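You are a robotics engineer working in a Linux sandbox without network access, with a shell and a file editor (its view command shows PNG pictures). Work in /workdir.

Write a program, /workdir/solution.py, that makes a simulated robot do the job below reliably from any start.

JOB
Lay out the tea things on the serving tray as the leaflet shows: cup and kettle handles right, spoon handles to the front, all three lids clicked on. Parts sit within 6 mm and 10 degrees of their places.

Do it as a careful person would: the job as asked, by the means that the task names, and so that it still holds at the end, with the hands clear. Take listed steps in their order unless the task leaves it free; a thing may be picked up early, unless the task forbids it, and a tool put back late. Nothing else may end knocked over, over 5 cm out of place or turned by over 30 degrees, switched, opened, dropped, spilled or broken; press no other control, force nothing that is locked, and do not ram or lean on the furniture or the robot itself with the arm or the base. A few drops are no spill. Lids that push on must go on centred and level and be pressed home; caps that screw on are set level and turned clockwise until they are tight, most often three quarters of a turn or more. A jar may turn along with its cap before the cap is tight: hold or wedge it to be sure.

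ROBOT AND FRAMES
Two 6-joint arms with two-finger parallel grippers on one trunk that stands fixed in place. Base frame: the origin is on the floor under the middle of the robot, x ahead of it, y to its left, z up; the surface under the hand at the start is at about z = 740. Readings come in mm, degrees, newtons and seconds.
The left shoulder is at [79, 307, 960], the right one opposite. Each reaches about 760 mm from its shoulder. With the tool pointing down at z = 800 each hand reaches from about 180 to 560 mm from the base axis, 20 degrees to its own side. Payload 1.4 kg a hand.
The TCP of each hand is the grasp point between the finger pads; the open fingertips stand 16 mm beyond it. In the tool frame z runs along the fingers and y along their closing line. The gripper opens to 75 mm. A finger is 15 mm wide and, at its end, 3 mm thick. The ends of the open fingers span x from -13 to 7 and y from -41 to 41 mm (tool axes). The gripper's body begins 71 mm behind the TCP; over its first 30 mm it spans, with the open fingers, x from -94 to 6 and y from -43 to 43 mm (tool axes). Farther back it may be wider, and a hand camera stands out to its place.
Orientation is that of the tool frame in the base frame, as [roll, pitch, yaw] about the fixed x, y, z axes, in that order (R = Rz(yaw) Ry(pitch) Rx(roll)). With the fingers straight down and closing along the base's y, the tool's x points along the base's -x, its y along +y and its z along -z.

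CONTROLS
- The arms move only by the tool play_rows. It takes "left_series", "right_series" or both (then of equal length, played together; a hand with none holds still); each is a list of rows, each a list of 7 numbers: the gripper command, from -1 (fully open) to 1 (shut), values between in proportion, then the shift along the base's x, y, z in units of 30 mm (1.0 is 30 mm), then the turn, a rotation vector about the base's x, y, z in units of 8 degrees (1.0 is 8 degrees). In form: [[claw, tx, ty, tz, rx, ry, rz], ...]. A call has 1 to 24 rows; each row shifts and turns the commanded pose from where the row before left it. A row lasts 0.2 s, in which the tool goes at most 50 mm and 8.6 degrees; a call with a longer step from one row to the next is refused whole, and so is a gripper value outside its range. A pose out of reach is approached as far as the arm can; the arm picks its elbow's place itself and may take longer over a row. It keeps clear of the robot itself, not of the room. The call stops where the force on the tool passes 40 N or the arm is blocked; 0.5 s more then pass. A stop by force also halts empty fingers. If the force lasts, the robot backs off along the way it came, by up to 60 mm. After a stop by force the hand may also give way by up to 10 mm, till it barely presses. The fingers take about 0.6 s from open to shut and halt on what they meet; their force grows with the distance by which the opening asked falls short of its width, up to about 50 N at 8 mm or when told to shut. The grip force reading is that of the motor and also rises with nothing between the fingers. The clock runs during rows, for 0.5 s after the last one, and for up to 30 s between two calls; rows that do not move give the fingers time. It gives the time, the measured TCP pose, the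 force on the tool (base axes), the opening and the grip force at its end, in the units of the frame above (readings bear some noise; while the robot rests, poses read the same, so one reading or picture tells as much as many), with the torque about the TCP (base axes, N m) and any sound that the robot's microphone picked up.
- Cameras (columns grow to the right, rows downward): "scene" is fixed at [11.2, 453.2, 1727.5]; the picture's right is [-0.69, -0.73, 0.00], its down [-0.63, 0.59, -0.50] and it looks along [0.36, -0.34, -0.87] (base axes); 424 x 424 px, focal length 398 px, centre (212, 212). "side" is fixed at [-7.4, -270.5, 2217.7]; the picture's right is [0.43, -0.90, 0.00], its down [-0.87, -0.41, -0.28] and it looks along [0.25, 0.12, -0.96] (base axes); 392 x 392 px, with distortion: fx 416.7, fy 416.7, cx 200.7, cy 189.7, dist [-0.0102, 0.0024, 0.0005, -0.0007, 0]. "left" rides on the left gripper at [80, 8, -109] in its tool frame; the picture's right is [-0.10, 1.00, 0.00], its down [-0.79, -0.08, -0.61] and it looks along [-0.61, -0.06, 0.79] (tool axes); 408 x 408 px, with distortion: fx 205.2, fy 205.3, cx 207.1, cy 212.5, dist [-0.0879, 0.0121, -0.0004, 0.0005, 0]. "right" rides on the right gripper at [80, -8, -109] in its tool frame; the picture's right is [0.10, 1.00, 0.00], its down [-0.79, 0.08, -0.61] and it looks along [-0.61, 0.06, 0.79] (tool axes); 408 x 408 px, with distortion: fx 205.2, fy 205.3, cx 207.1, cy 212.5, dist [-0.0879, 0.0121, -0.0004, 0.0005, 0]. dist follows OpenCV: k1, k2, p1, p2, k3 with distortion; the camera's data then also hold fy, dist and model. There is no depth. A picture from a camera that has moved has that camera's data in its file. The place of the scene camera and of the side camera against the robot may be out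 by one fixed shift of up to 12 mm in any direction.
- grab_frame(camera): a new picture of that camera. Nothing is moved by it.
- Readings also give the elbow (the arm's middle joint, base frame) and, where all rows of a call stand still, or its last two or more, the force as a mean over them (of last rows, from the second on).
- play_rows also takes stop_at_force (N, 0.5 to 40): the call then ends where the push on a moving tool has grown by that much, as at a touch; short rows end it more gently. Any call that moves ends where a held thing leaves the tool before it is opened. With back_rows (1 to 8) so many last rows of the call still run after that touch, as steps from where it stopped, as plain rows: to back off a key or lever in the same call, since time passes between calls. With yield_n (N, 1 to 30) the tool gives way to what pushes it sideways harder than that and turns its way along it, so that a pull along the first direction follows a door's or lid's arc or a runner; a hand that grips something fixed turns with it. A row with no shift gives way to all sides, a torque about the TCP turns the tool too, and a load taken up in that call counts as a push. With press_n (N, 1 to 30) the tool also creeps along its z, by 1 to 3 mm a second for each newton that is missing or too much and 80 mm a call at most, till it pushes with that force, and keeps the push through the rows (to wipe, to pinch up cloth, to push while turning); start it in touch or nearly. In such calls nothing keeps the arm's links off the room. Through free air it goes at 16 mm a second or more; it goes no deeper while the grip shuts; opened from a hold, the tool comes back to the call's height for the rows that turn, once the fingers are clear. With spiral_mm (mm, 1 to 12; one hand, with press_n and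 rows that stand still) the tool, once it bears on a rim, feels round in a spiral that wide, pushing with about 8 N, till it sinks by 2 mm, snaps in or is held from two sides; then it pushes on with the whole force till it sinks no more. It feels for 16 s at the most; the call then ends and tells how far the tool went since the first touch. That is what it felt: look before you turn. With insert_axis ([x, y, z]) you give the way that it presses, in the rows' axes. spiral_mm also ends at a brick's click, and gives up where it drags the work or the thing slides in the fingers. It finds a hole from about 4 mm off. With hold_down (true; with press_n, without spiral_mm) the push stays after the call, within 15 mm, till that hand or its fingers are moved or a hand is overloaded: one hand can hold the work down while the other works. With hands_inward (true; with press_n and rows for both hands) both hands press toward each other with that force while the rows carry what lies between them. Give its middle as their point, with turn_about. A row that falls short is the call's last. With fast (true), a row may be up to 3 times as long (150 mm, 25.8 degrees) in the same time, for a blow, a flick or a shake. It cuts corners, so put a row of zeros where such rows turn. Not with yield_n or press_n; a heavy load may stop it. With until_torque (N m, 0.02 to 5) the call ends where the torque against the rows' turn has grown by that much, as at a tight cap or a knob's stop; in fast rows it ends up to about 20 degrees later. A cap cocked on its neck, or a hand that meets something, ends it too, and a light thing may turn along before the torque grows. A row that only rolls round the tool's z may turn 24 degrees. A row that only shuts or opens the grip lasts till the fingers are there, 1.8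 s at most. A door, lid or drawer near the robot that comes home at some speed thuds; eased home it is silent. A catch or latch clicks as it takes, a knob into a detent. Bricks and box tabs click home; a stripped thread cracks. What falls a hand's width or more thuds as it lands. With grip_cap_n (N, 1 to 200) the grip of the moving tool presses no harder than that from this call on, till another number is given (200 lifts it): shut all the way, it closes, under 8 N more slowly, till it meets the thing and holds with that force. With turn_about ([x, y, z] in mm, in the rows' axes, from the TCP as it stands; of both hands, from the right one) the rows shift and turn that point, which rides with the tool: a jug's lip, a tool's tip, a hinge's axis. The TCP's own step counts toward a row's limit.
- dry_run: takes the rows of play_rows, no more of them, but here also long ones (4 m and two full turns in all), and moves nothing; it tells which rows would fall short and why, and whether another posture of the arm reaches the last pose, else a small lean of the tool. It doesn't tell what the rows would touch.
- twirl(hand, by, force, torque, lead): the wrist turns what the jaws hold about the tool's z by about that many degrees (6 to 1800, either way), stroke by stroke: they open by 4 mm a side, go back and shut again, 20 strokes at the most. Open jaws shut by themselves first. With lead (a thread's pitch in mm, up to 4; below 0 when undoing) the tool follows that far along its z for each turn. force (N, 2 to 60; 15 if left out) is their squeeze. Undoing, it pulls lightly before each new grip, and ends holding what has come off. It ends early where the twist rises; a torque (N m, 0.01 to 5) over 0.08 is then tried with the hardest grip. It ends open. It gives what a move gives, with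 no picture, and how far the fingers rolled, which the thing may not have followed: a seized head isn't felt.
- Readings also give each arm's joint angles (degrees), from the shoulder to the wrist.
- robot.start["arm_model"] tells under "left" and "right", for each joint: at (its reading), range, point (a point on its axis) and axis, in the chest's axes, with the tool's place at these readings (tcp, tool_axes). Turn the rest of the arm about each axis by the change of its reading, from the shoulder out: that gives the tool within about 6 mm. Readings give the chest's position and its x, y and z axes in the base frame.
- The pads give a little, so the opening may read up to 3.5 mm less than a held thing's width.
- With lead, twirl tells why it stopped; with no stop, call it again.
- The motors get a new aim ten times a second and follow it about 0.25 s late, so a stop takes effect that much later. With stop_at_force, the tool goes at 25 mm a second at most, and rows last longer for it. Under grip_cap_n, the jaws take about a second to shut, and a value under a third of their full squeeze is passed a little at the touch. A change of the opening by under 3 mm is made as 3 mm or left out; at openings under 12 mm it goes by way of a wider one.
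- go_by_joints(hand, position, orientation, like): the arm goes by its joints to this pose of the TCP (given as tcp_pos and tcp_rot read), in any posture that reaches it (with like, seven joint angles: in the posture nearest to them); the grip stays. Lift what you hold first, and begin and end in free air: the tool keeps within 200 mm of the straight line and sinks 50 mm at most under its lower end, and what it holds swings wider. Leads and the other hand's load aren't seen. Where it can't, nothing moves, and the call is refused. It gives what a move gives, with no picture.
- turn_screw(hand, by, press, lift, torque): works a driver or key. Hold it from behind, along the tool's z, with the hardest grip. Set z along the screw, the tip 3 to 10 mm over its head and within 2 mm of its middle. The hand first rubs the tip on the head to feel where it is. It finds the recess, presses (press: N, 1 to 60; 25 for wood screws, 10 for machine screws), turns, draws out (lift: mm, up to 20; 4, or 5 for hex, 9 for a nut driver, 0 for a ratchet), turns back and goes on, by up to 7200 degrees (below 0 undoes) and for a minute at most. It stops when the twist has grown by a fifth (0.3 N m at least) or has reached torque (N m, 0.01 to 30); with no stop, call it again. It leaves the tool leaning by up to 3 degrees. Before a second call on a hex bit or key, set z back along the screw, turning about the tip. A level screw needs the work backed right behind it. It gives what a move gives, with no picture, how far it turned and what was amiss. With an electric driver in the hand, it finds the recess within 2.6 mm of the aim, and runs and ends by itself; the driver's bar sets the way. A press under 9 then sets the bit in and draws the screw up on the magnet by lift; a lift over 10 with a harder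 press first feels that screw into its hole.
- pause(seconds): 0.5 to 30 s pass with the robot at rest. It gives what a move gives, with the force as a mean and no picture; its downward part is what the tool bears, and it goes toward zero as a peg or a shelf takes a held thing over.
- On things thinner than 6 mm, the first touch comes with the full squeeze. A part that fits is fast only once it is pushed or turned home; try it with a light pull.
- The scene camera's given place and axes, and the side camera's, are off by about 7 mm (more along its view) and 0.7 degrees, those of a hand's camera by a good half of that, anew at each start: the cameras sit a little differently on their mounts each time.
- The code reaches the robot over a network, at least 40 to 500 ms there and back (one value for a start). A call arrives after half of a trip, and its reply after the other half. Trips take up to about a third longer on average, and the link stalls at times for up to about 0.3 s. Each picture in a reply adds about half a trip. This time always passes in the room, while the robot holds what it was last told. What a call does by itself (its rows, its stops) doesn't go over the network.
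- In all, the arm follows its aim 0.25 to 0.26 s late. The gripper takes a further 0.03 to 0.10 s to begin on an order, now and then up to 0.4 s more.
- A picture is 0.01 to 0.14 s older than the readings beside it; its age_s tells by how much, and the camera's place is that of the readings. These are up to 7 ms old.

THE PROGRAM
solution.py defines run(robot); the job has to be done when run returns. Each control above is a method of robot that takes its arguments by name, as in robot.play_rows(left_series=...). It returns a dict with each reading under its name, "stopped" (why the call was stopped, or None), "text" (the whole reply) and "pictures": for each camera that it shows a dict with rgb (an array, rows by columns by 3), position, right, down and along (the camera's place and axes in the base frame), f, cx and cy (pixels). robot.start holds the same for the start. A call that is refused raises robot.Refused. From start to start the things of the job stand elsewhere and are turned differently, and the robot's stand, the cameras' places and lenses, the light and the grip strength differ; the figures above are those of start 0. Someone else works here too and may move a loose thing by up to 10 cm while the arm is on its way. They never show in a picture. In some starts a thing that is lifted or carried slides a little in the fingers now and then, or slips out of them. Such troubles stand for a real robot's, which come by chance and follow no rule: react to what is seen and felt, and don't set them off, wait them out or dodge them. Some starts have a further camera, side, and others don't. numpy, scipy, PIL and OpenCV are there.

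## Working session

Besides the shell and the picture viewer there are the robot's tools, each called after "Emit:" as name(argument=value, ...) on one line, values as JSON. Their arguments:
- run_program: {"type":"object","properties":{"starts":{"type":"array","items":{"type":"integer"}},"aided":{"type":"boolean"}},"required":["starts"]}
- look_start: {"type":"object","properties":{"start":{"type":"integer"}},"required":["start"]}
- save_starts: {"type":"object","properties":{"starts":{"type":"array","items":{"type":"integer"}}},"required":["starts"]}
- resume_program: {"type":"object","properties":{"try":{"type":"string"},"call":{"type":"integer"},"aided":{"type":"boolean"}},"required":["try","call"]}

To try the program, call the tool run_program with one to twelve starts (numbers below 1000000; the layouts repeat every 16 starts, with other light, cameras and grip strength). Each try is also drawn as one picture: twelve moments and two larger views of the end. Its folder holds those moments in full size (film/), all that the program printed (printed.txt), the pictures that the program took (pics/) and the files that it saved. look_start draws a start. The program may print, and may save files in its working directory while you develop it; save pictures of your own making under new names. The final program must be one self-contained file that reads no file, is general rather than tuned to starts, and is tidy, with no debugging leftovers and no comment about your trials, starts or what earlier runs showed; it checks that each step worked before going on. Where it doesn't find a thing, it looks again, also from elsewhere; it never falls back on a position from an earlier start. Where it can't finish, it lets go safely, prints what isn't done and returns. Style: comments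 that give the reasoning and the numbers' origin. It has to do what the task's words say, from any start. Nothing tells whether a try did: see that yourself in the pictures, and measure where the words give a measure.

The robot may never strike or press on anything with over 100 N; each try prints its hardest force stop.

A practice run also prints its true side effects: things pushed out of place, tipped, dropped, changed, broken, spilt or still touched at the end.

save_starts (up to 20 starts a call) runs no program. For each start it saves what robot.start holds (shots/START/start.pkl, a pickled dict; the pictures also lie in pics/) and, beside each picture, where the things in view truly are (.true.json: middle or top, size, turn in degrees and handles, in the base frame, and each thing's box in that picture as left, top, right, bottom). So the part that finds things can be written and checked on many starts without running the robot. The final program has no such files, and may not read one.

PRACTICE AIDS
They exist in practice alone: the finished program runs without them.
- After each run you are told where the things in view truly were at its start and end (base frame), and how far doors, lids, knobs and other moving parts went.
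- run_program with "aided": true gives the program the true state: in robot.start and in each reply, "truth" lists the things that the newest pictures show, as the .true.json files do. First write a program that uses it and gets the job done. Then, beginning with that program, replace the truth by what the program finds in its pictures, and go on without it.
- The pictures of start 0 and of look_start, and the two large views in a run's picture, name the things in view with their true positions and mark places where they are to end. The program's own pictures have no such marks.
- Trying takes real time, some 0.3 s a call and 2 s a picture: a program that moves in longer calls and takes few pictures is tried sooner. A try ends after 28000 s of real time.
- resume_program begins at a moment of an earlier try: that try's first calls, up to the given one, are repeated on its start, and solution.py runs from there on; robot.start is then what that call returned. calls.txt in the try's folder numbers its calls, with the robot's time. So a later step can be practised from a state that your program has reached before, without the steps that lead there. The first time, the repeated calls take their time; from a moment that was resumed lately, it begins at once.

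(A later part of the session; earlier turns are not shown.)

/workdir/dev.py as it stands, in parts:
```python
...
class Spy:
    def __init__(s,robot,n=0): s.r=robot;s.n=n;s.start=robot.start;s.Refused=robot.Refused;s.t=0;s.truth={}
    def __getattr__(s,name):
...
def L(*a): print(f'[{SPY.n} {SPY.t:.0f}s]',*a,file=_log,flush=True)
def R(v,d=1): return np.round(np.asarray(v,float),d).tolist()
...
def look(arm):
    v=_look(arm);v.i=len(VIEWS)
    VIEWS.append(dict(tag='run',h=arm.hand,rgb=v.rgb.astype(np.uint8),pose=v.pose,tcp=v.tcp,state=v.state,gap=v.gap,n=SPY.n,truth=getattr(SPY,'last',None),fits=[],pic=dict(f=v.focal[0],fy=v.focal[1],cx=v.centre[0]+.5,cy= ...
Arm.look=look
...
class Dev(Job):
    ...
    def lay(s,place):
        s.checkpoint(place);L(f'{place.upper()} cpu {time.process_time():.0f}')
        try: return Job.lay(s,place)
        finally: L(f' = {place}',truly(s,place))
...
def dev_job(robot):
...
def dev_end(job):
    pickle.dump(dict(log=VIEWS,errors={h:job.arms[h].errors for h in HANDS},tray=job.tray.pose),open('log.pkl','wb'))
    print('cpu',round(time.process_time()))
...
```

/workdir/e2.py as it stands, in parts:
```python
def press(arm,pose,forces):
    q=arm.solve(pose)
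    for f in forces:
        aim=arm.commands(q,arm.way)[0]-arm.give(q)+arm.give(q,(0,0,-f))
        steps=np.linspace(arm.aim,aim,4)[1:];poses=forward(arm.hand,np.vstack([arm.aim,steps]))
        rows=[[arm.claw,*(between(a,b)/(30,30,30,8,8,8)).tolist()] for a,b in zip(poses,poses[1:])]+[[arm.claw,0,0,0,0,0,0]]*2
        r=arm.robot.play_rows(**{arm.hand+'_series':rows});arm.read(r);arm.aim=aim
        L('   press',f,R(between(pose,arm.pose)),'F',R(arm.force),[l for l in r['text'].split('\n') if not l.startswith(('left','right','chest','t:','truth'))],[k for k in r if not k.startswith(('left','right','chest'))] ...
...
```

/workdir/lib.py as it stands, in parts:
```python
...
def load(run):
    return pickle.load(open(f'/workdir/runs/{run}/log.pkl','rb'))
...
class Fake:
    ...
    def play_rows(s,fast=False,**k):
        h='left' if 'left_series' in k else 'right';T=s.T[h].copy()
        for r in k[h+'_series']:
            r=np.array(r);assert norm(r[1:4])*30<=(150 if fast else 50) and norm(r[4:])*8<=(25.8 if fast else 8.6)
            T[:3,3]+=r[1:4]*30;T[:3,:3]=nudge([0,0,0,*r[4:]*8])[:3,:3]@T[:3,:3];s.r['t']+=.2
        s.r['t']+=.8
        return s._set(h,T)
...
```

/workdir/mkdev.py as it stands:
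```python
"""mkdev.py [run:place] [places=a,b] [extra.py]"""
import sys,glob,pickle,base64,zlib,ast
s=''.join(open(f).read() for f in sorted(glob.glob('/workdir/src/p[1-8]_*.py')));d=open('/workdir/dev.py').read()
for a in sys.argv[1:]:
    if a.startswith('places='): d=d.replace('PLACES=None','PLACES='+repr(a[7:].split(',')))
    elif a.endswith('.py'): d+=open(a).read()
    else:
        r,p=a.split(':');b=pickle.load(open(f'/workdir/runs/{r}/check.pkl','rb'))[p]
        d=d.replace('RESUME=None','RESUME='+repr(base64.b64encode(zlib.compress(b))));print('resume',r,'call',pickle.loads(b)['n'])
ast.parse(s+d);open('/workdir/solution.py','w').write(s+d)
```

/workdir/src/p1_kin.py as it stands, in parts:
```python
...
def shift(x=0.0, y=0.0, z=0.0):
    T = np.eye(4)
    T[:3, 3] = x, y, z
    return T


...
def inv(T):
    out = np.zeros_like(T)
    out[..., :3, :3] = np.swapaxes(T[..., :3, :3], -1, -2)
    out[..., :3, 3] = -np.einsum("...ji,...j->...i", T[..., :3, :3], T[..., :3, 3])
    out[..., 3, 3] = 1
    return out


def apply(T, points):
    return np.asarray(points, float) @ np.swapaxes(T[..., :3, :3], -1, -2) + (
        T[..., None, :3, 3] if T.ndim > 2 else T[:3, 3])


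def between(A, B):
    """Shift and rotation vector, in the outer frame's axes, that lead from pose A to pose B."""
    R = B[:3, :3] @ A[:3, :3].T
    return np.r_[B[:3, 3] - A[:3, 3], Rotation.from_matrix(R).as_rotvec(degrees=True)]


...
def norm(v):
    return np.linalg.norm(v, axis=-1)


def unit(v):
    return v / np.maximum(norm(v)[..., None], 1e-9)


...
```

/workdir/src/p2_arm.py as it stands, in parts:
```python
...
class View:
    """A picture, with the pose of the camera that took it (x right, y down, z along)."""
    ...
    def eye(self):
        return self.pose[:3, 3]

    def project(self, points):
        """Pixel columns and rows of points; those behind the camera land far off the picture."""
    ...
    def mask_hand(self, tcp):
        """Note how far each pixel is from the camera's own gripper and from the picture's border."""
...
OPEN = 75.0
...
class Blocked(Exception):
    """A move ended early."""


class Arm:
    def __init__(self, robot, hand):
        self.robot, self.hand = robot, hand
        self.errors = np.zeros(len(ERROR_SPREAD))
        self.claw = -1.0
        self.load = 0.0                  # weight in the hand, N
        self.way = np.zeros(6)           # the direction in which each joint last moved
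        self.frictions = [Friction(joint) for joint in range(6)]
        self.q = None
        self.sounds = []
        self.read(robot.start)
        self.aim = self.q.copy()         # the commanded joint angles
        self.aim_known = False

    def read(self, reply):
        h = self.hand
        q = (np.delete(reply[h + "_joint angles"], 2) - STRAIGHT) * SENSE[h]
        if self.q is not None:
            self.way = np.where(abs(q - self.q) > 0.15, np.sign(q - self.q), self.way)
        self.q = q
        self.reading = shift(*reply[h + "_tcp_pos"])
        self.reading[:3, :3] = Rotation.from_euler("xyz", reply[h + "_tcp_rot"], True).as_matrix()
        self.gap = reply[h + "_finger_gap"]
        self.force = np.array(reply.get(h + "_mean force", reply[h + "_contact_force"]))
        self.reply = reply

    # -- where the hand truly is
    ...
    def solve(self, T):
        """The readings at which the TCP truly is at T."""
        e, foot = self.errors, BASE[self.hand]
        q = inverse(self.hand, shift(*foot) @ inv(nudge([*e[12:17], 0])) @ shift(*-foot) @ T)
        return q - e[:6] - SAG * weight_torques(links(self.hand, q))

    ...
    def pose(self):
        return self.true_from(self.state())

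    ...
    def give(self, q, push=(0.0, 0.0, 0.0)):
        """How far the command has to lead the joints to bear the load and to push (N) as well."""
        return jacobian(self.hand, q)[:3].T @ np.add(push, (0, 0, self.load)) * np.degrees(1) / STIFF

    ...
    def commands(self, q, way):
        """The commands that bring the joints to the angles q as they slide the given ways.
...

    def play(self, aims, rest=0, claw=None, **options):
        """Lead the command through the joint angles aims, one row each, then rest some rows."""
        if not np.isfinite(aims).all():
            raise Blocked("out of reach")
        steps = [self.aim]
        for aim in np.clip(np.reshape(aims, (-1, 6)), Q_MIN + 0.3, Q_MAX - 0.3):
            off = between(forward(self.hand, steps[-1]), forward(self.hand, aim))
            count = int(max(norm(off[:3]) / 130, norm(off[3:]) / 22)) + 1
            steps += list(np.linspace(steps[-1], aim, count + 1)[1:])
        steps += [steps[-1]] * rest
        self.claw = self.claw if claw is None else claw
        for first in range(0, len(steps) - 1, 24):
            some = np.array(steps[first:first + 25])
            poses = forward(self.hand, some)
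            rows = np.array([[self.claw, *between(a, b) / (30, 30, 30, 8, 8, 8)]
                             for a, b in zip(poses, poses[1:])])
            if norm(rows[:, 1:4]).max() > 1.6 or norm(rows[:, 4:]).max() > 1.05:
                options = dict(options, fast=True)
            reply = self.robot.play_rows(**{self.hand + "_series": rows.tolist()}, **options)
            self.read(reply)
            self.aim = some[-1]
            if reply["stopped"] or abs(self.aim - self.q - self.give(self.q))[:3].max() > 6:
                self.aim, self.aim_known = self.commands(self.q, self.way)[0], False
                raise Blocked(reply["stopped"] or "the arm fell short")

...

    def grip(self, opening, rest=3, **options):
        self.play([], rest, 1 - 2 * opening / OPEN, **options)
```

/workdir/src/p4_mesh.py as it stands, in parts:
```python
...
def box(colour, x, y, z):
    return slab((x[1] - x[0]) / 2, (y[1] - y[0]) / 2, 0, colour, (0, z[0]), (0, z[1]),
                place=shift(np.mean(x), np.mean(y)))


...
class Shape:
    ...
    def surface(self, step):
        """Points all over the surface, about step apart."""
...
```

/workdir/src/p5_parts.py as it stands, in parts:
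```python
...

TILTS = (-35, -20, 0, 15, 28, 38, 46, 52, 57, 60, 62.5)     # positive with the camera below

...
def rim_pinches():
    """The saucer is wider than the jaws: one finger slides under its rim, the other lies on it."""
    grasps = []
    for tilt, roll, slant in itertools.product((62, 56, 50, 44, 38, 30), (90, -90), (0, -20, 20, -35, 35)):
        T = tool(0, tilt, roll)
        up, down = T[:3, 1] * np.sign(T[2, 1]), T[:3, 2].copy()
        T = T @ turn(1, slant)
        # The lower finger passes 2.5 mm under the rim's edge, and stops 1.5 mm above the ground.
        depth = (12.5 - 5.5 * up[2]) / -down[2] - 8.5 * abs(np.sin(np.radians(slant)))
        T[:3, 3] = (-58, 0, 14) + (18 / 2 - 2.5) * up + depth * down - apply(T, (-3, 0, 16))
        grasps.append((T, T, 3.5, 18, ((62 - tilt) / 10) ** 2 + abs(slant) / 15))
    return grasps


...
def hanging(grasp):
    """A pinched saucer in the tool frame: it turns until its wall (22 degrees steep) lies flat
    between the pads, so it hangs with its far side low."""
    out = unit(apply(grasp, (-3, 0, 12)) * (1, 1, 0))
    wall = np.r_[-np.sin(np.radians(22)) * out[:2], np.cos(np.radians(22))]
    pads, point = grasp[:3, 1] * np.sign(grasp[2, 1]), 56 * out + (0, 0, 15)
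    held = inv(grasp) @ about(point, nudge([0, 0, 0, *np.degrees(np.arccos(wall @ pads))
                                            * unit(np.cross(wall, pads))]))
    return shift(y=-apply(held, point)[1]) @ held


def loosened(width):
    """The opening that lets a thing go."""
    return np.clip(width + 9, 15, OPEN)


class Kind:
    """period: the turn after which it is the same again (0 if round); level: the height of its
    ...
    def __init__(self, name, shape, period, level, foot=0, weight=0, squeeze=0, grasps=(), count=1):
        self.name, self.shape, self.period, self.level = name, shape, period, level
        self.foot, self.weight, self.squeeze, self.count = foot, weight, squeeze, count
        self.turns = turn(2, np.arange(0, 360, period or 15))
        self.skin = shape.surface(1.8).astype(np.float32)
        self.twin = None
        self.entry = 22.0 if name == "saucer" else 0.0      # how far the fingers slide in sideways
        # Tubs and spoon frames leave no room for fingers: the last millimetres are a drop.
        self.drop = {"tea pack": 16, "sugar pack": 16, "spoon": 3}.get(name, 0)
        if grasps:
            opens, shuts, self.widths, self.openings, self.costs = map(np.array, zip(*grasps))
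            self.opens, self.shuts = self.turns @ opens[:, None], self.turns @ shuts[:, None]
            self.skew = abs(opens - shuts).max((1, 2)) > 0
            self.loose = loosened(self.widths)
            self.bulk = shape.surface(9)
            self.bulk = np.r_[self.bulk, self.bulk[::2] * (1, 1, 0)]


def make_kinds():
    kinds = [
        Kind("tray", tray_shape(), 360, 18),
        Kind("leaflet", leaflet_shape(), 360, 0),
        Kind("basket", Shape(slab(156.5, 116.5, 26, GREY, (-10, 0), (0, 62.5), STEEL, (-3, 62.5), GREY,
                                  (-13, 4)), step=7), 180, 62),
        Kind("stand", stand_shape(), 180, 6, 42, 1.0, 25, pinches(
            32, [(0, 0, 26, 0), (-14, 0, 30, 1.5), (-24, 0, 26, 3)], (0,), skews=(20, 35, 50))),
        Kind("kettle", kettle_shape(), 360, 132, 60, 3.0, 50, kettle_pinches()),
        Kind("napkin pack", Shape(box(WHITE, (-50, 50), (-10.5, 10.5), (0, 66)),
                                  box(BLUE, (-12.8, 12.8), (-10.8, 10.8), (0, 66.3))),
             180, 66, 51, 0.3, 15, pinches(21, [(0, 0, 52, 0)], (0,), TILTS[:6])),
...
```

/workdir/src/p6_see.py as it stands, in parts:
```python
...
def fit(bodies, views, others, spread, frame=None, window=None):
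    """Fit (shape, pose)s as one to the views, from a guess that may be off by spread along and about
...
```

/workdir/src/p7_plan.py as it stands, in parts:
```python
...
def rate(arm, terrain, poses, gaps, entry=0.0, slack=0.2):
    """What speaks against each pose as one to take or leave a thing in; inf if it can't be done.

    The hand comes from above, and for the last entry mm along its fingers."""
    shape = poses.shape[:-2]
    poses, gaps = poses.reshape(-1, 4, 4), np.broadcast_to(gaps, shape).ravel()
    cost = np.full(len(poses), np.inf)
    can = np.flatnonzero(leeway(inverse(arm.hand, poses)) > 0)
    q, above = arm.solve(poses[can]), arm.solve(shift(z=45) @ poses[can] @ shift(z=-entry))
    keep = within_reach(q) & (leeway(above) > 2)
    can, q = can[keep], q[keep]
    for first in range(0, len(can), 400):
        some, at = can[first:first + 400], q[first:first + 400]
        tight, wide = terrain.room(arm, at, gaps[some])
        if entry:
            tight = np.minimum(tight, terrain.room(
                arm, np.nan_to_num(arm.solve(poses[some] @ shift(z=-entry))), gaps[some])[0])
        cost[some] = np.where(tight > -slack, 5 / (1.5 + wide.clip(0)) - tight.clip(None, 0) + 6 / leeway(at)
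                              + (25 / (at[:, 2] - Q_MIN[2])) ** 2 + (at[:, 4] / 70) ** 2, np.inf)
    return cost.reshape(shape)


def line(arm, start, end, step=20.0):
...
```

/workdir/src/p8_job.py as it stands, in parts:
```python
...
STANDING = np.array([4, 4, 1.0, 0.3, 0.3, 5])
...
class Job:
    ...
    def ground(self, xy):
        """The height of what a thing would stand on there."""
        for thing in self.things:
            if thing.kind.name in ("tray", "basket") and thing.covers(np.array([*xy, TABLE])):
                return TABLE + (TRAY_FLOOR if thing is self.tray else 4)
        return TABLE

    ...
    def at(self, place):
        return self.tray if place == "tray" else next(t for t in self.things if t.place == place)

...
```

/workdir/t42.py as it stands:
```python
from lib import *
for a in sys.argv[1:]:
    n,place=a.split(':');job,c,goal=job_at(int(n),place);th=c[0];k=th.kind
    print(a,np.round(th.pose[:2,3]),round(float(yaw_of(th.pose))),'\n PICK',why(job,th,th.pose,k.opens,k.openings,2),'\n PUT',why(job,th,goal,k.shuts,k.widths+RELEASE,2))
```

View /workdir/v/a.png

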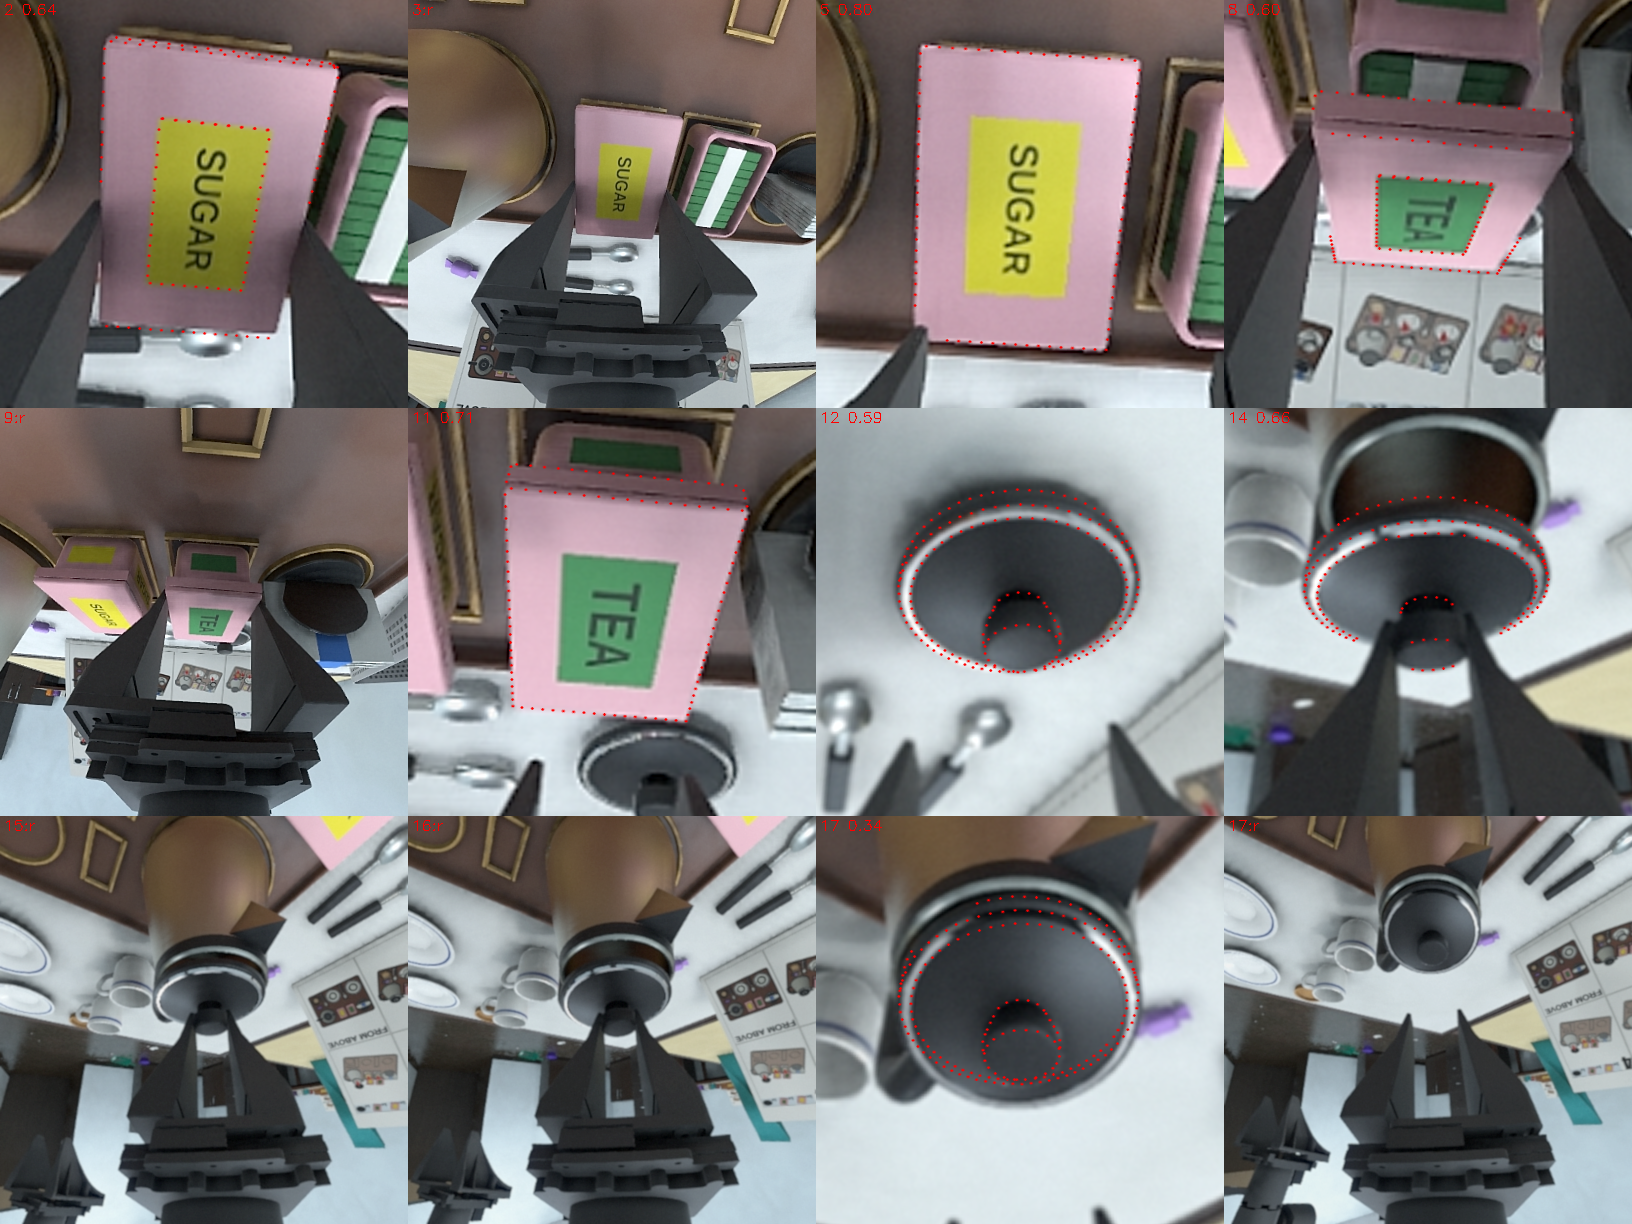

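```bash
cd /workdir && cat > e3.py <<'E'

class Dev2(Dev):
    def reach_for(s,arm,pose,rise,*a,**k):
        if arm.load: pose=shift(s.off[0],s.off[1],8)@pose;rise-=6
        Dev1.reach_for(s,arm,pose,rise,*a,**k)
    def let_go(s,move,kind,aim):
        arm=move.arm;arm.look();L('   lid z',R((arm.pose@move.held)[:3,3]-aim[:3,3]))
        for k in range(2):
            r=arm.robot.play_rows(**{arm.hand+'_series':[[1,0,0,0,0,0,0]]*3},press_n=24,spiral_mm=6,insert_axis=[0,0,-1]);arm.read(r)
            L('   lid z',R(between(aim,arm.pose@move.held)),R(arm.force),[l[:400] for l in r['text'].split('\n') if not l.startswith(('left','right','chest','t:','truth'))])
            if r.get('heard'): break
        arm.aim=arm.commands(arm.q,arm.way)[0];arm.aim_known=False
        arm.look()
        Job.let_go(s,move,kind,aim)
Dev1=Dev;Dev=Dev2
def run(robot):
    job=dev_job(robot)
    try:
        for place,job.off in (('sugar lid',(3,0)),('tea lid',(0,3)),('kettle lid',(0,0))): job.lay(place)
    except Exception: L(traceback.format_exc());print('crash')
    finally: dev_end(job)
E
sed -i 's/snd={a:b for a,b in r.items() if .sound. in a or .hear. in a}/snd=r.get("heard")/' dev.py; python3 mkdev.py "017_start14:right saucer" e3.py
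```

```text
resume 017_start14 call 246
```

Emit:
resume_program(try="017_start14", call=246)

```text
start 14: the program crashed; ended at 639 s after 97 calls; force stops 0; side effects: none; picture: runs/020_start14/film.png
truly, at the start (base frame, mm): serving tray middle [307.0, 32.0, 749.0], turned -88.0 degrees; small guest kettle middle [507.0, 495.0, 810.0], turned -66.0 degrees; small fluted glass middle [329.0, 477.0, 790.0], turned -66.0 degrees; banded napkin pack middle [388.0, 383.0, 777.0], turned 24.0 degrees; rimmed cork coaster middle [337.0, -512.0, 746.0], turned 180.0 degrees; round napkin stand middle [616.0, -438.0, 768.0], turned 153.0 degrees; blue-rimmed saucer middle [202.0, -310.0, 748.0], turned -89.0 degrees; blue-banded cup middle [361.0, -272.0, 771.0], turned -149.0 degrees; black-handled spoon middle [508.0, 4.0, 745.0], turned 8.0 degrees; blue-rimmed saucer middle [214.0, -465.0, 748.0], turned -93.0 degrees; blue-banded cup middle [352.0, -399.0, 771.0], turned -176.0 degrees; black-handled spoon middle [561.0, 11.0, 745.0], turned -2.0 degrees; pink tea tub middle [492.0, -242.0, 760.0], turned -88.0 degrees; tea bag pack middle [618.0, -227.0, 757.0], turned 92.0 degrees; pink sugar tub middle [479.0, -321.0, 760.0], turned -97.0 degrees; sugar sachet pack middle [606.0, -317.0, 757.0], turned -110.0 degrees
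truly, at the end (base frame, mm): serving tray middle [307.0, 32.0, 749.0], turned -88.0 degrees; small guest kettle middle [386.0, -123.0, 812.0], turned -88.0 degrees; small fluted glass middle [329.0, 477.0, 790.0], turned -66.0 degrees; banded napkin pack middle [390.0, 195.0, 787.0], turned -87.0 degrees; rimmed cork coaster middle [337.0, -512.0, 746.0], turned 180.0 degrees; round napkin stand middle [390.0, 194.0, 774.0], turned -87.0 degrees; blue-rimmed saucer middle [202.0, -310.0, 748.0], turned -89.0 degrees; blue-banded cup middle [361.0, -272.0, 771.0], turned -149.0 degrees; black-handled spoon middle [508.0, 4.0, 745.0], turned 8.0 degrees; blue-rimmed saucer middle [214.0, -465.0, 748.0], turned -93.0 degrees; blue-banded cup middle [352.0, -399.0, 771.0], turned -176.0 degrees; black-handled spoon middle [561.0, 11.0, 745.0], turned -2.0 degrees; pink tea tub middle [394.0, 101.0, 766.0], turned -90.0 degrees; tea bag pack middle [394.0, 99.0, 767.0], turned 89.0 degrees; pink sugar tub middle [394.0, 20.0, 766.0], turned -88.0 degrees; sugar sachet pack middle [395.0, 17.0, 767.0], turned -88.0 degrees
Traceback (most recent call last):
  File "solution.py", line 2054, in run
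    finally: dev_end(job)
             ~~~~~~~^^^^^
  File "solution.py", line 2019, in dev_end
    pickle.dump(dict(log=VIEWS,errors={h:job.arms[h].errors for h in HANDS},tray=job.tray.pose),open('log.pkl','wb'))
    ~~~~~~~~~~~^^^^^^^^^^^^^^^^^^^^^^^^^^^^^^^^^^^^^^^^^^^^^^^^^^^^^^^^^^^^^^^^^^^^^^^^^^^^^^^^^^^^^^^^^^^^^^^^^^^^^^
AttributeError: Can't get local object 'Spy.__getattr__.<locals>.g'
```

```bash
cd /workdir && grep -v "settle\|fit v" runs/020_start14/log.txt | cut -c1-460
```

```text
[246 0s] SUGAR LID cpu 1
[246 0s]   take sugar lid at [463.0, -497.0, 740.0] right tilt 0 at [470, -497, 758] open 75 skew False
[253 469s]    reached, left [-1.8, 0.9, -2.5, 0.1, 0.5, 0.2] F [-1.0, 0.0, 2.0]
[257 475s]    grip 0 gap 58.3 F 36 moved [-0.1, 0.3, 0.0]
[259 478s]   put [384.0, 24.0, 779.0] tilt -1 at [394, 24, 798]
[267 492s]    reached, left [0.8, -0.0, -0.7, 0.2, -0.2, 0.1] F [1.0, 1.0, 4.0]
[270 494s]    lid z [1.7, 0.3, 8.1]
[271 512s]    lid z [-2.8, 4.7, 5.7, 1.3, 0.7, -0.7] [-0.3, -1.1, 10.1] ['the right tool went since the first touch: [-1.0, 1.4, -0.1]']
[272 528s]    lid z [0.2, -3.6, 5.9, 0.7, 3.1, -1.5] [-1.2, -1.8, 11.2] ['the right tool went since the first touch: [-0.7, -4.3, -0.7]']
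[274 530s]    grip 68 gap 68.4 F 0 moved [-2.0, -4.6, -23.0]
[276 533s]    stands [-4.7, 5.8, -0.7, -0.8, -0.2, -3.9]
[276 533s]  = sugar lid 
[276 533s] TEA LID cpu 2
[276 533s]   take tea lid at [456.0, -409.0, 741.0] right tilt 28 at [425, -406, 759] open 75 skew False
[283 545s]    reached, left [-1.7, 0.4, -1.5, -0.0, 0.3, 0.0] F [2.0, -0.0, 2.0]
[286 549s]    grip 0 gap 58.3 F 37 moved [-0.2, -0.7, -0.2]
[288 552s]   put [381.0, 99.0, 779.0] tilt 28 at [349, 98, 796]
[297 566s]    reached, left [1.1, -0.1, -1.1, 0.0, -0.0, -0.2] F [-4.0, -6.0, 1.0]
[300 569s]    lid z [0.5, 1.5, 2.8]
[301 574s]    !! play_rows stopped=stopped in row 3 (right hand): it sank and bears again, or is held from two sides; the commanded pose is now the measured one snap
[301 574s]    lid z [1.6, 3.1, 0.1, -0.7, -1.0, -0.5] [-2.5, -2.0, 8.8] ['the right tool went since the first touch: [-0.7, 0.7, -1.4]', 'heard: snap', 'stopped in row 3 (right hand): it sank and bears again, or is held from two sides; the commanded pose is now the measured one']
[303 576s]    grip 68 gap 68.0 F 0 moved [-0.2, 0.1, 0.3]
[305 578s]    stands [-0.0, -0.8, 0.3, -0.3, 0.1, -1.0]
[305 578s]  = tea lid 
[305 578s] KETTLE LID cpu 3
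[305 578s]   take kettle lid at [529.0, 140.0, 741.0] left tilt 28 at [526, 145, 774] open 51 skew False
[318 599s]    reached, left [-1.1, 3.3, -0.2, -0.3, 0.4, 0.3] F [-2.0, -1.0, 1.0]
[322 606s]    grip 0 gap 22.3 F 33 moved [-0.3, -0.1, -0.1]
[324 608s]   put [371.0, -99.0, 871.0] tilt 27 at [367, -94, 903]
[335 624s]    reached, left [0.6, 0.2, 1.0, -0.9, 0.9, 0.2] F [-4.0, 6.0, -2.0]
[338 626s]    lid z [0.2, 0.6, 2.9]
[339 634s]    !! play_rows stopped=stopped in row 3 (left hand): it sank and bears again, or is held from two sides; the commanded pose is now the measured one snap
[339 634s]    lid z [6.3, -6.7, 1.7, -2.7, -3.6, 1.4] [1.1, 0.4, 9.4] ['the left tool went since the first touch: [3.9, -5.1, -1.7]', 'heard: snap', 'stopped in row 3 (left hand): it sank and bears again, or is held from two sides; the commanded pose is now the measured one']
[341 636s]    grip 32 gap 32.4 F 0 moved [0.1, 0.1, 0.3]
[343 638s]    stands [3.6, -3.8, 0.0, 0.6, -0.1, 0.2]
[343 638s]  = kettle lid 
```

```bash
cd /workdir && sed -i "s/truth=getattr(SPY,'last',None)/truth=SPY.last/; s/s.t=0;s.truth={}/s.t=0;s.truth={};s.last=None/" dev.py && grep "reached\|take\|put \|settle" runs/017_start14/log.txt | cut -d']' -f2- | cut -c1-100 | head -70
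```

```text
   take stand at [604.0, -439.0, 740.0] right tilt 38 at [598, -435, 782] open 54 skew False
    settle [-2.1, 0.9, -2.1] -> [-0.8, 0.2, -0.6, -0.1, 0.1, -0.1] in 5
    reached, left [-0.0, 1.6, -3.3, -0.1, 0.3, 0.1] F [0.0, 1.0, 2.0]
    settle [-0.0, 1.6, -3.3] -> [1.8, 0.6, 0.6, -0.3, 0.6, -0.1] in 3
   put [378.0, 193.0, 746.0] tilt 38 at [378, 184, 787]
    settle [-1.5, -1.0, -2.9] -> [-0.3, 0.3, 1.3, 0.1, -0.3, 0.7] in 3
    reached, left [-0.7, -0.1, -1.5, 0.1, 0.1, 0.2] F [-2.0, -2.0, 2.0]
   take tea tub at [481.0, -242.0, 740.0] right tilt 15 at [476, -243, 778] open 74 skew False
    settle [-2.1, 1.3, -1.9] -> [-0.3, -0.1, -1.5, -0.6, -0.1, 0.2] in 1
    reached, left [-2.6, 0.4, -3.0, -0.3, 0.5, 0.2] F [-0.0, -0.0, 2.0]
    settle [-2.6, 0.4, -3.0] -> [-0.6, 0.2, -0.8, -0.4, 0.4, 1.1] in 2
   put [381.0, 100.0, 746.0] tilt 15 at [375, 98, 782]
    settle [1.6, -0.7, -0.6] -> [0.7, -0.1, -1.0, 0.3, 0.3, 0.6] in 2
    reached, left [1.1, -1.2, -1.8, -0.0, 0.1, 0.0] F [1.0, 1.0, 5.0]
   take sugar tub at [467.0, -321.0, 740.0] right tilt 15 at [462, -321, 778] open 74 skew False
    settle [-0.9, 1.5, -1.8] -> [-0.3, 0.7, -0.1, -0.1, 0.0, 0.3] in 1
    reached, left [-0.9, -0.2, -1.2, -0.1, 0.4, 0.1] F [0.0, -1.0, 4.0]
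    settle [-0.9, -0.2, -1.2] -> [-0.9, -0.2, -1.2, -0.1, 0.4, 0.1] in 0
   put [384.0, 22.0, 746.0] tilt 15 at [378, 21, 781]
    settle [-0.0, -0.8, -2.0] -> [0.4, -0.4, -0.7, 0.1, 0.0, -0.1] in 1
    reached, left [0.4, -0.9, -2.1, 0.2, -0.2, -0.2] F [-1.0, -1.0, 2.0]
   take kettle at [490.0, 514.0, 744.0] left tilt 29 at [471, 480, 878] open 28 skew False
    settle [2.1, 0.2, 1.6] -> [0.3, -0.7, 0.8, -0.3, 0.1, -0.2] in 1
    reached, left [-0.5, 0.2, -3.6, 0.0, 0.2, -0.0] F [0.0, -0.0, 1.0]
    settle [-0.5, 0.2, -3.6] -> [-0.3, -0.3, -2.6, 0.1, 0.2, -0.0] in 3
   put [374.0, -96.0, 746.0] tilt 30 at [343, -119, 882]
    settle [0.9, 0.9, 0.1] -> [-0.5, 0.1, 0.1, -0.1, 0.1, -0.7] in 2
    reached, left [0.9, 0.8, -2.8, 0.4, -0.2, 0.1] F [1.0, -2.0, 1.0]
   take sugar pack at [595.0, -318.0, 740.0] right tilt 38 at [589, -315, 779] open 62 skew False
    settle [-1.7, -2.8, -2.8] -> [-0.6, -0.1, -0.8, 0.8, 0.3, 0.2] in 2
    reached, left [-0.4, -2.2, -1.9, 0.0, 0.0, -0.3] F [-0.0, 1.0, 3.0]
    settle [-0.4, -2.2, -1.9] -> [0.6, -0.2, 0.2, 1.2, 0.5, 0.1] in 3
   put [384.0, 24.0, 765.0] tilt 38 at [377, 23, 803]
    settle [-0.7, -0.8, -1.7] -> [0.5, -0.4, 0.5, 0.2, -0.3, -0.5] in 2
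    reached, left [-0.3, -1.3, -0.7, 0.1, 0.0, 0.0] F [-1.0, 0.0, 2.0]
   take tea pack at [607.0, -229.0, 741.0] right tilt 28 at [600, -229, 780] open 62 skew False
    settle [-2.6, 1.2, -4.0] -> [-0.2, 0.4, -1.4, -0.5, 0.2, 0.1] in 1
    reached, left [-2.3, 0.6, -4.2, -0.3, 0.7, 0.2] F [-1.0, 0.0, 2.0]
    settle [-2.3, 0.6, -4.2] -> [-0.2, 0.5, 0.1, -0.7, 0.6, 1.2] in 1
   put [381.0, 99.0, 765.0] tilt 27 at [375, 98, 804]
    settle [-0.4, -1.1, -1.0] -> [-0.4, -0.1, 1.9, 0.1, -0.0, -0.2] in 2
    reached, left [0.5, -0.4, -2.9, -0.2, 0.1, -0.3] F [-0.0, -0.0, 2.0]
    settle [0.5, -0.4, -2.9] -> [1.0, 0.9, 0.7, -0.1, 0.1, -0.2] in 1
   take napkin pack at [378.0, 382.0, 745.0] left tilt 0 at [376, 381, 813] open 43 skew False
    settle [-1.3, -0.4, -1.9] -> [0.3, -0.3, 1.1, 0.2, -0.6, -0.0] in 2
    reached, left [-1.8, -1.0, -2.0, -0.1, 0.4, -0.0] F [-0.0, 1.0, 3.0]
    settle [-1.8, -1.0, -2.0] -> [-0.5, 0.2, 0.2, -0.1, 0.2, -0.2] in 2
   put [379.0, 193.0, 752.0] tilt -1 at [378, 197, 821]
    settle [-0.2, -1.4, -0.3] -> [-0.2, 0.0, -0.4, -0.1, -0.3, 0.5] in 2
    reached, left [-0.2, -0.4, -1.9, 0.1, 0.1, -0.5] F [-0.0, 1.0, 2.0]
   take saucer at [190.0, -311.0, 740.0] left tilt 50 at [233, -273, 762] open 18 skew False
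    settle [0.2, 2.5, -4.9] -> [0.1, 0.4, -1.2, 0.4, 0.2, -0.4] in 5
    reached, left [-5.2, -1.3, -3.3, 0.7, 0.1, -0.4] F [-2.0, 7.0, 2.0]
    settle [-5.2, -1.3, -3.3] -> [-4.0, -1.1, -0.6, -0.3, 1.0, -1.1] in 3
   take saucer at [189.0, -309.0, 740.0] left tilt 50 at [232, -271, 761] open 18 skew False
   take saucer at [202.0, -467.0, 741.0] right tilt 54 at [176, -518, 762] open 18 skew False
    settle [0.8, -0.2, -1.9] -> [0.5, 0.3, 0.0, 0.2, -0.1, -0.1] in 2
    reached, left [2.6, 0.4, -1.1, 0.3, -0.0, -0.2] F [-0.0, 0.0, 2.0]
    settle [2.6, 0.4, -1.1] -> [0.5, -0.4, -0.2, 0.5, -0.0, -0.4] in 1
   put [215.0, 176.0, 746.0] tilt 54 at [259, 140, 768]
    settle [-10.2, 2.4, 11.1] -> [-4.8, -1.5, -2.4, -1.0, 1.0, -0.2] in 6
    reached, left [-6.4, -1.3, -3.2, 0.4, 0.7, 1.7] F [3.0, -2.0, 6.0]
   take coaster at [325.0, -513.0, 740.0] right tilt -20 at [325, -513, 766] open 75 skew False
    settle [2.0, -0.3, -0.0] -> [0.4, 0.4, 0.0, -0.0, 0.0, 0.1] in 2
    reached, left [-0.1, 0.8, -1.7, 0.0, 0.1, 0.2] F [-0.0, 0.0, 2.0]
    settle [-0.1, 0.8, -1.7] -> [-0.1, 0.9, -0.4, -0.2, 0.5, 0.1] in 3
   put [205.0, -134.0, 746.0] tilt -22 at [204, -134, 770]
    settle [1.4, 0.5, -0.1] -> [0.5, 0.1, 0.2, -0.0, 0.0, -0.3] in 2
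    reached, left [-0.7, -1.4, -2.8, -0.2, 0.3, -0.3] F [0.0, -1.0, 5.0]
    settle [-0.7, -1.4, -2.1] -> [-0.7, -1.2, -1.8, -0.3, 0.3, -0.2] in 2
```

```bash
cd /workdir && cat >> lib.py <<'E'
def view_of(d,i):
    l=d['log'][i];v=View(dict(l['pic'],rgb=l['rgb']),l['pose'],l['gap']);v.tcp=l['tcp'];v.mask_hand(v.tcp);return v
E
cat > t50.py <<'E'
from lib import *
from scipy.optimize import least_squares
d=load('018_start14')
obs=[(3,(186.5,131.5)),(1,(156,270)),(5,(183,255)),(6,(201,127)),(2,(154,251))]
V=[(view_of(d,i),np.array(p)) for i,p in obs]
r=least_squares(lambda x:np.concatenate([v.project(x)-p for v,p in V]),[160,-445,850.]);print(r.x.round(1),r.fun.round(1));print([v.eye.round() for v,_ in V])
d=load('019_start14');K=make_kinds()
for i in (12,13,14,17):
    v=view_of(d,i);f=d['log'][i]['fits'][0]
    print(i,v.eye.round(),f['pose'][:3,3].round(1))
v=view_of(d,17);F=d['log'][17]['fits'];kp=[P for n,P in F[1]['bodies'] if n=='kettle'][0]
kp=F[1]['pose']@inv(F[1]['bodies'][0][1])@kp
p,s,n=fit([(K['kettle'].shape,kp)],[v],[(K['kettle lid'].shape,F[0]['pose'])],STANDING);print('kettle',kp[:3,3],p[:3,3],s,n)
for z in (125,127,129,131,133):
    q,s,n=fit([(K['kettle lid'].shape,p@shift(z=z))],[v],[(K['kettle'].shape,p)],np.array([3,3,.1,1,1,1]));print(z,between(p,q).round(1),round(s,2))
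E
python3 t50.py
```

```text
[ 151.7 -435.4  854.2] [ -2.8   4.8   0.8   9.1   3.2 -13.7  -3.1   4.3  -1.5  -0.3]
[array([ 142., -419.,  915.]), array([ 141., -419.,  867.]), array([ 139., -422.,  872.]), array([ 138., -422.,  919.]), array([ 142., -420.,  870.])]
12 [469. 251. 873.] [527.6 137.3 740.1]
13 [472. 254. 875.] [526.1 137.4 785.5]
14 [287.  -3. 989.] [ 368.  -101.5  900.5]
17 [ 292.   -4. 1013.] [ 374.6 -100.6  870.5]
kettle [369.47011932 -97.2786886  745.2312962 ] [369.49439051 -97.02862004 745.33437266] 0.3434588839317749 101.06301285335834
125 [  1.9  -0.5 125.   -0.2  -0.2  -0. ] 0.26
127 [ 2.30e+00 -9.00e-01  1.27e+02  0.00e+00 -3.00e-01 -1.00e-01] 0.39
129 [  1.7  -0.2 129.   -0.2  -0.5  -0. ] 0.4
131 [  0.9   0.6 131.   -0.4  -0.4  -0. ] 0.4
133 [  0.2   1.4 133.   -0.5  -0.2  -0. ] 0.38
```

```bash
cd /workdir && python3 - <<'E'
import re
def sub(f,a,b,n=1):
    s=open(f).read();assert s.count(a)>=1,(f,a);open(f,'w').write(s.replace(a,b) if n==0 else s.replace(a,b,n))
f='src/p2_arm.py'
sub(f,'''    """A move ended early."""''','''    """A move ended early, or didn't have its effect."""''')
sub(f,'''        self.sounds = []
''','''        self.heard = ""
        self.troubles = []               # postures in which something has gone wrong
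''')
sub(f,'''        self.reply = reply
''','''        self.heard += reply.get("heard") or ""
        self.reply = reply
''')
sub(f,'''    def grip(self, opening''','''    def press(self, forces):
        """Push straight down with each of the forces (N) in turn, till a snap is heard; then ease off."""
        start, q = self.aim, self.q
        for force in forces:
            if "snap" not in self.heard:
                lead = self.give(q, (0, 0, -force)) - self.give(q)
                self.play(np.linspace(self.aim, start + lead, 4)[1:], 1, pushing=True)
        self.play(np.linspace(self.aim, start, 4)[1:], 1, pushing=True)
        return "snap" in self.heard

    def grip(self, opening''')
sub(f,"def play(self, aims, rest=0, claw=None, **options):","def play(self, aims, rest=0, claw=None, pushing=False, **options):")
sub(f,'''            if reply["stopped"] or abs(self.aim - self.q - self.give(self.q))[:3].max() > 6:
''','''            short = not pushing and abs(self.aim - self.q - self.give(self.q))[:3].max() > 6
            if reply["stopped"] or short:
''')
f='src/p5_parts.py'
sub(f,'''        # The lower finger passes 2.5 mm under the rim's edge, and stops 1.5 mm above the ground.
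        depth = (12.5 - 5.5 * up[2]) / -down[2] - 8.5 * abs(np.sin(np.radians(slant)))
        T[:3, 3] = (-58, 0, 14) + (18 / 2 - 2.5) * up + depth * down - apply(T, (-3, 0, 16))
        grasps.append((T, T, 3.5, 18, ((62 - tilt) / 10) ** 2 + abs(slant) / 15))
    return grasps
''','''        # The lower pad comes up against the rim's edge as the fingertip is about to meet the ground.
        depth = min((13.2 - 3 * up[2]) / -down[2], 18) - 8.5 * abs(np.sin(np.radians(slant)))
        T[:3, 3] = (-SAUCER_RIM[0], 0, SAUCER_RIM[1]) + 20 / 2 * up + depth * down - apply(T, (-3, 0, 16))
        grasps.append((T, T, 3.5, 20, ((62 - tilt) / 10) ** 2 + abs(slant) / 15))
    return grasps


def pad_normal(T):
    """The closing line of a hand that lies on its side, pointing upward."""
    return T[..., :3, 1] * np.sign(T[..., 2:3, 1])


def backed(T, entry):
    """Where fingers that slide in under a rim start from: back up a slope half as steep as the pads."""
    T = T.copy()
    T[..., :3, 3] += entry * unit((0, 0, 1) - pad_normal(T))
    return T
''')
sub(f,'''TILTS = (''','''SAUCER_RIM = 58.0, 14.0     # radius and height of its lower edge
TILTS = (''')
sub(f,'''    out = unit(apply(grasp, (-3, 0, 12)) * (1, 1, 0))
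    wall = np.r_[-np.sin(np.radians(22)) * out[:2], np.cos(np.radians(22))]
    pads, point = grasp[:3, 1] * np.sign(grasp[2, 1]), 56 * out + (0, 0, 15)
''','''    out = unit(apply(grasp, (-3, 0, 0)) * (1, 1, 0))
    wall = np.r_[-np.sin(np.radians(22)) * out[:2], np.cos(np.radians(22))]
    pads, point = pad_normal(grasp), 57 * out + (0, 0, 15)
''')
sub(f,"return np.clip(width + 9, 15, OPEN)","return np.clip(width + 9, 20, OPEN)")
sub(f,'''        Kind("leaflet", ''','''        Kind("board", Shape(box((60, 60, 65), (-150, 152), (-435, 435), (845, 857)), step=900), 360, 0),
        Kind("leaflet", ''')
sub(f,"self.skin = shape.surface(1.8).astype(np.float32)","self.skin = shape.surface(90 if name == \"board\" else 1.8).astype(np.float32)")
f='src/p7_plan.py'
sub(f,"arm.solve(shift(z=45) @ poses[can] @ shift(z=-entry))","arm.solve(shift(z=45) @ backed(poses[can], entry))")
sub(f,"arm.solve(poses[some] @ shift(z=-entry))","arm.solve(backed(poses[some], entry))")
sub(f,"and for the last entry mm along its fingers.","and for the last entry mm from the side.")
sub(f,'''(at[:, 4] / 70) ** 2, np.inf)
''','''(at[:, 4] / 70) ** 2, np.inf)
        for bad in arm.troubles:
            cost[some] += 4 * np.exp(-(norm(at - bad) / 25) ** 2)
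''')
E
grep -n "entry\|release" src/p7_plan.py t41.py t42.py lib.py | cut -c1-150
```

```text
src/p7_plan.py:84:def rate(arm, terrain, poses, gaps, entry=0.0, slack=0.2):
src/p7_plan.py:87:    The hand comes from above, and for the last entry mm from the side."""
src/p7_plan.py:92:    q, above = arm.solve(poses[can]), arm.solve(shift(z=45) @ backed(poses[can], entry))
src/p7_plan.py:98:        if entry:
src/p7_plan.py:100:                arm, np.nan_to_num(arm.solve(backed(poses[some], entry))), gaps[some])[0])
lib.py:95:        q=arm.solve(P);ab=arm.solve(shift(z=45)@P@shift(z=-k.entry));ok=within_reach(q)&(leeway(ab)>2)
```

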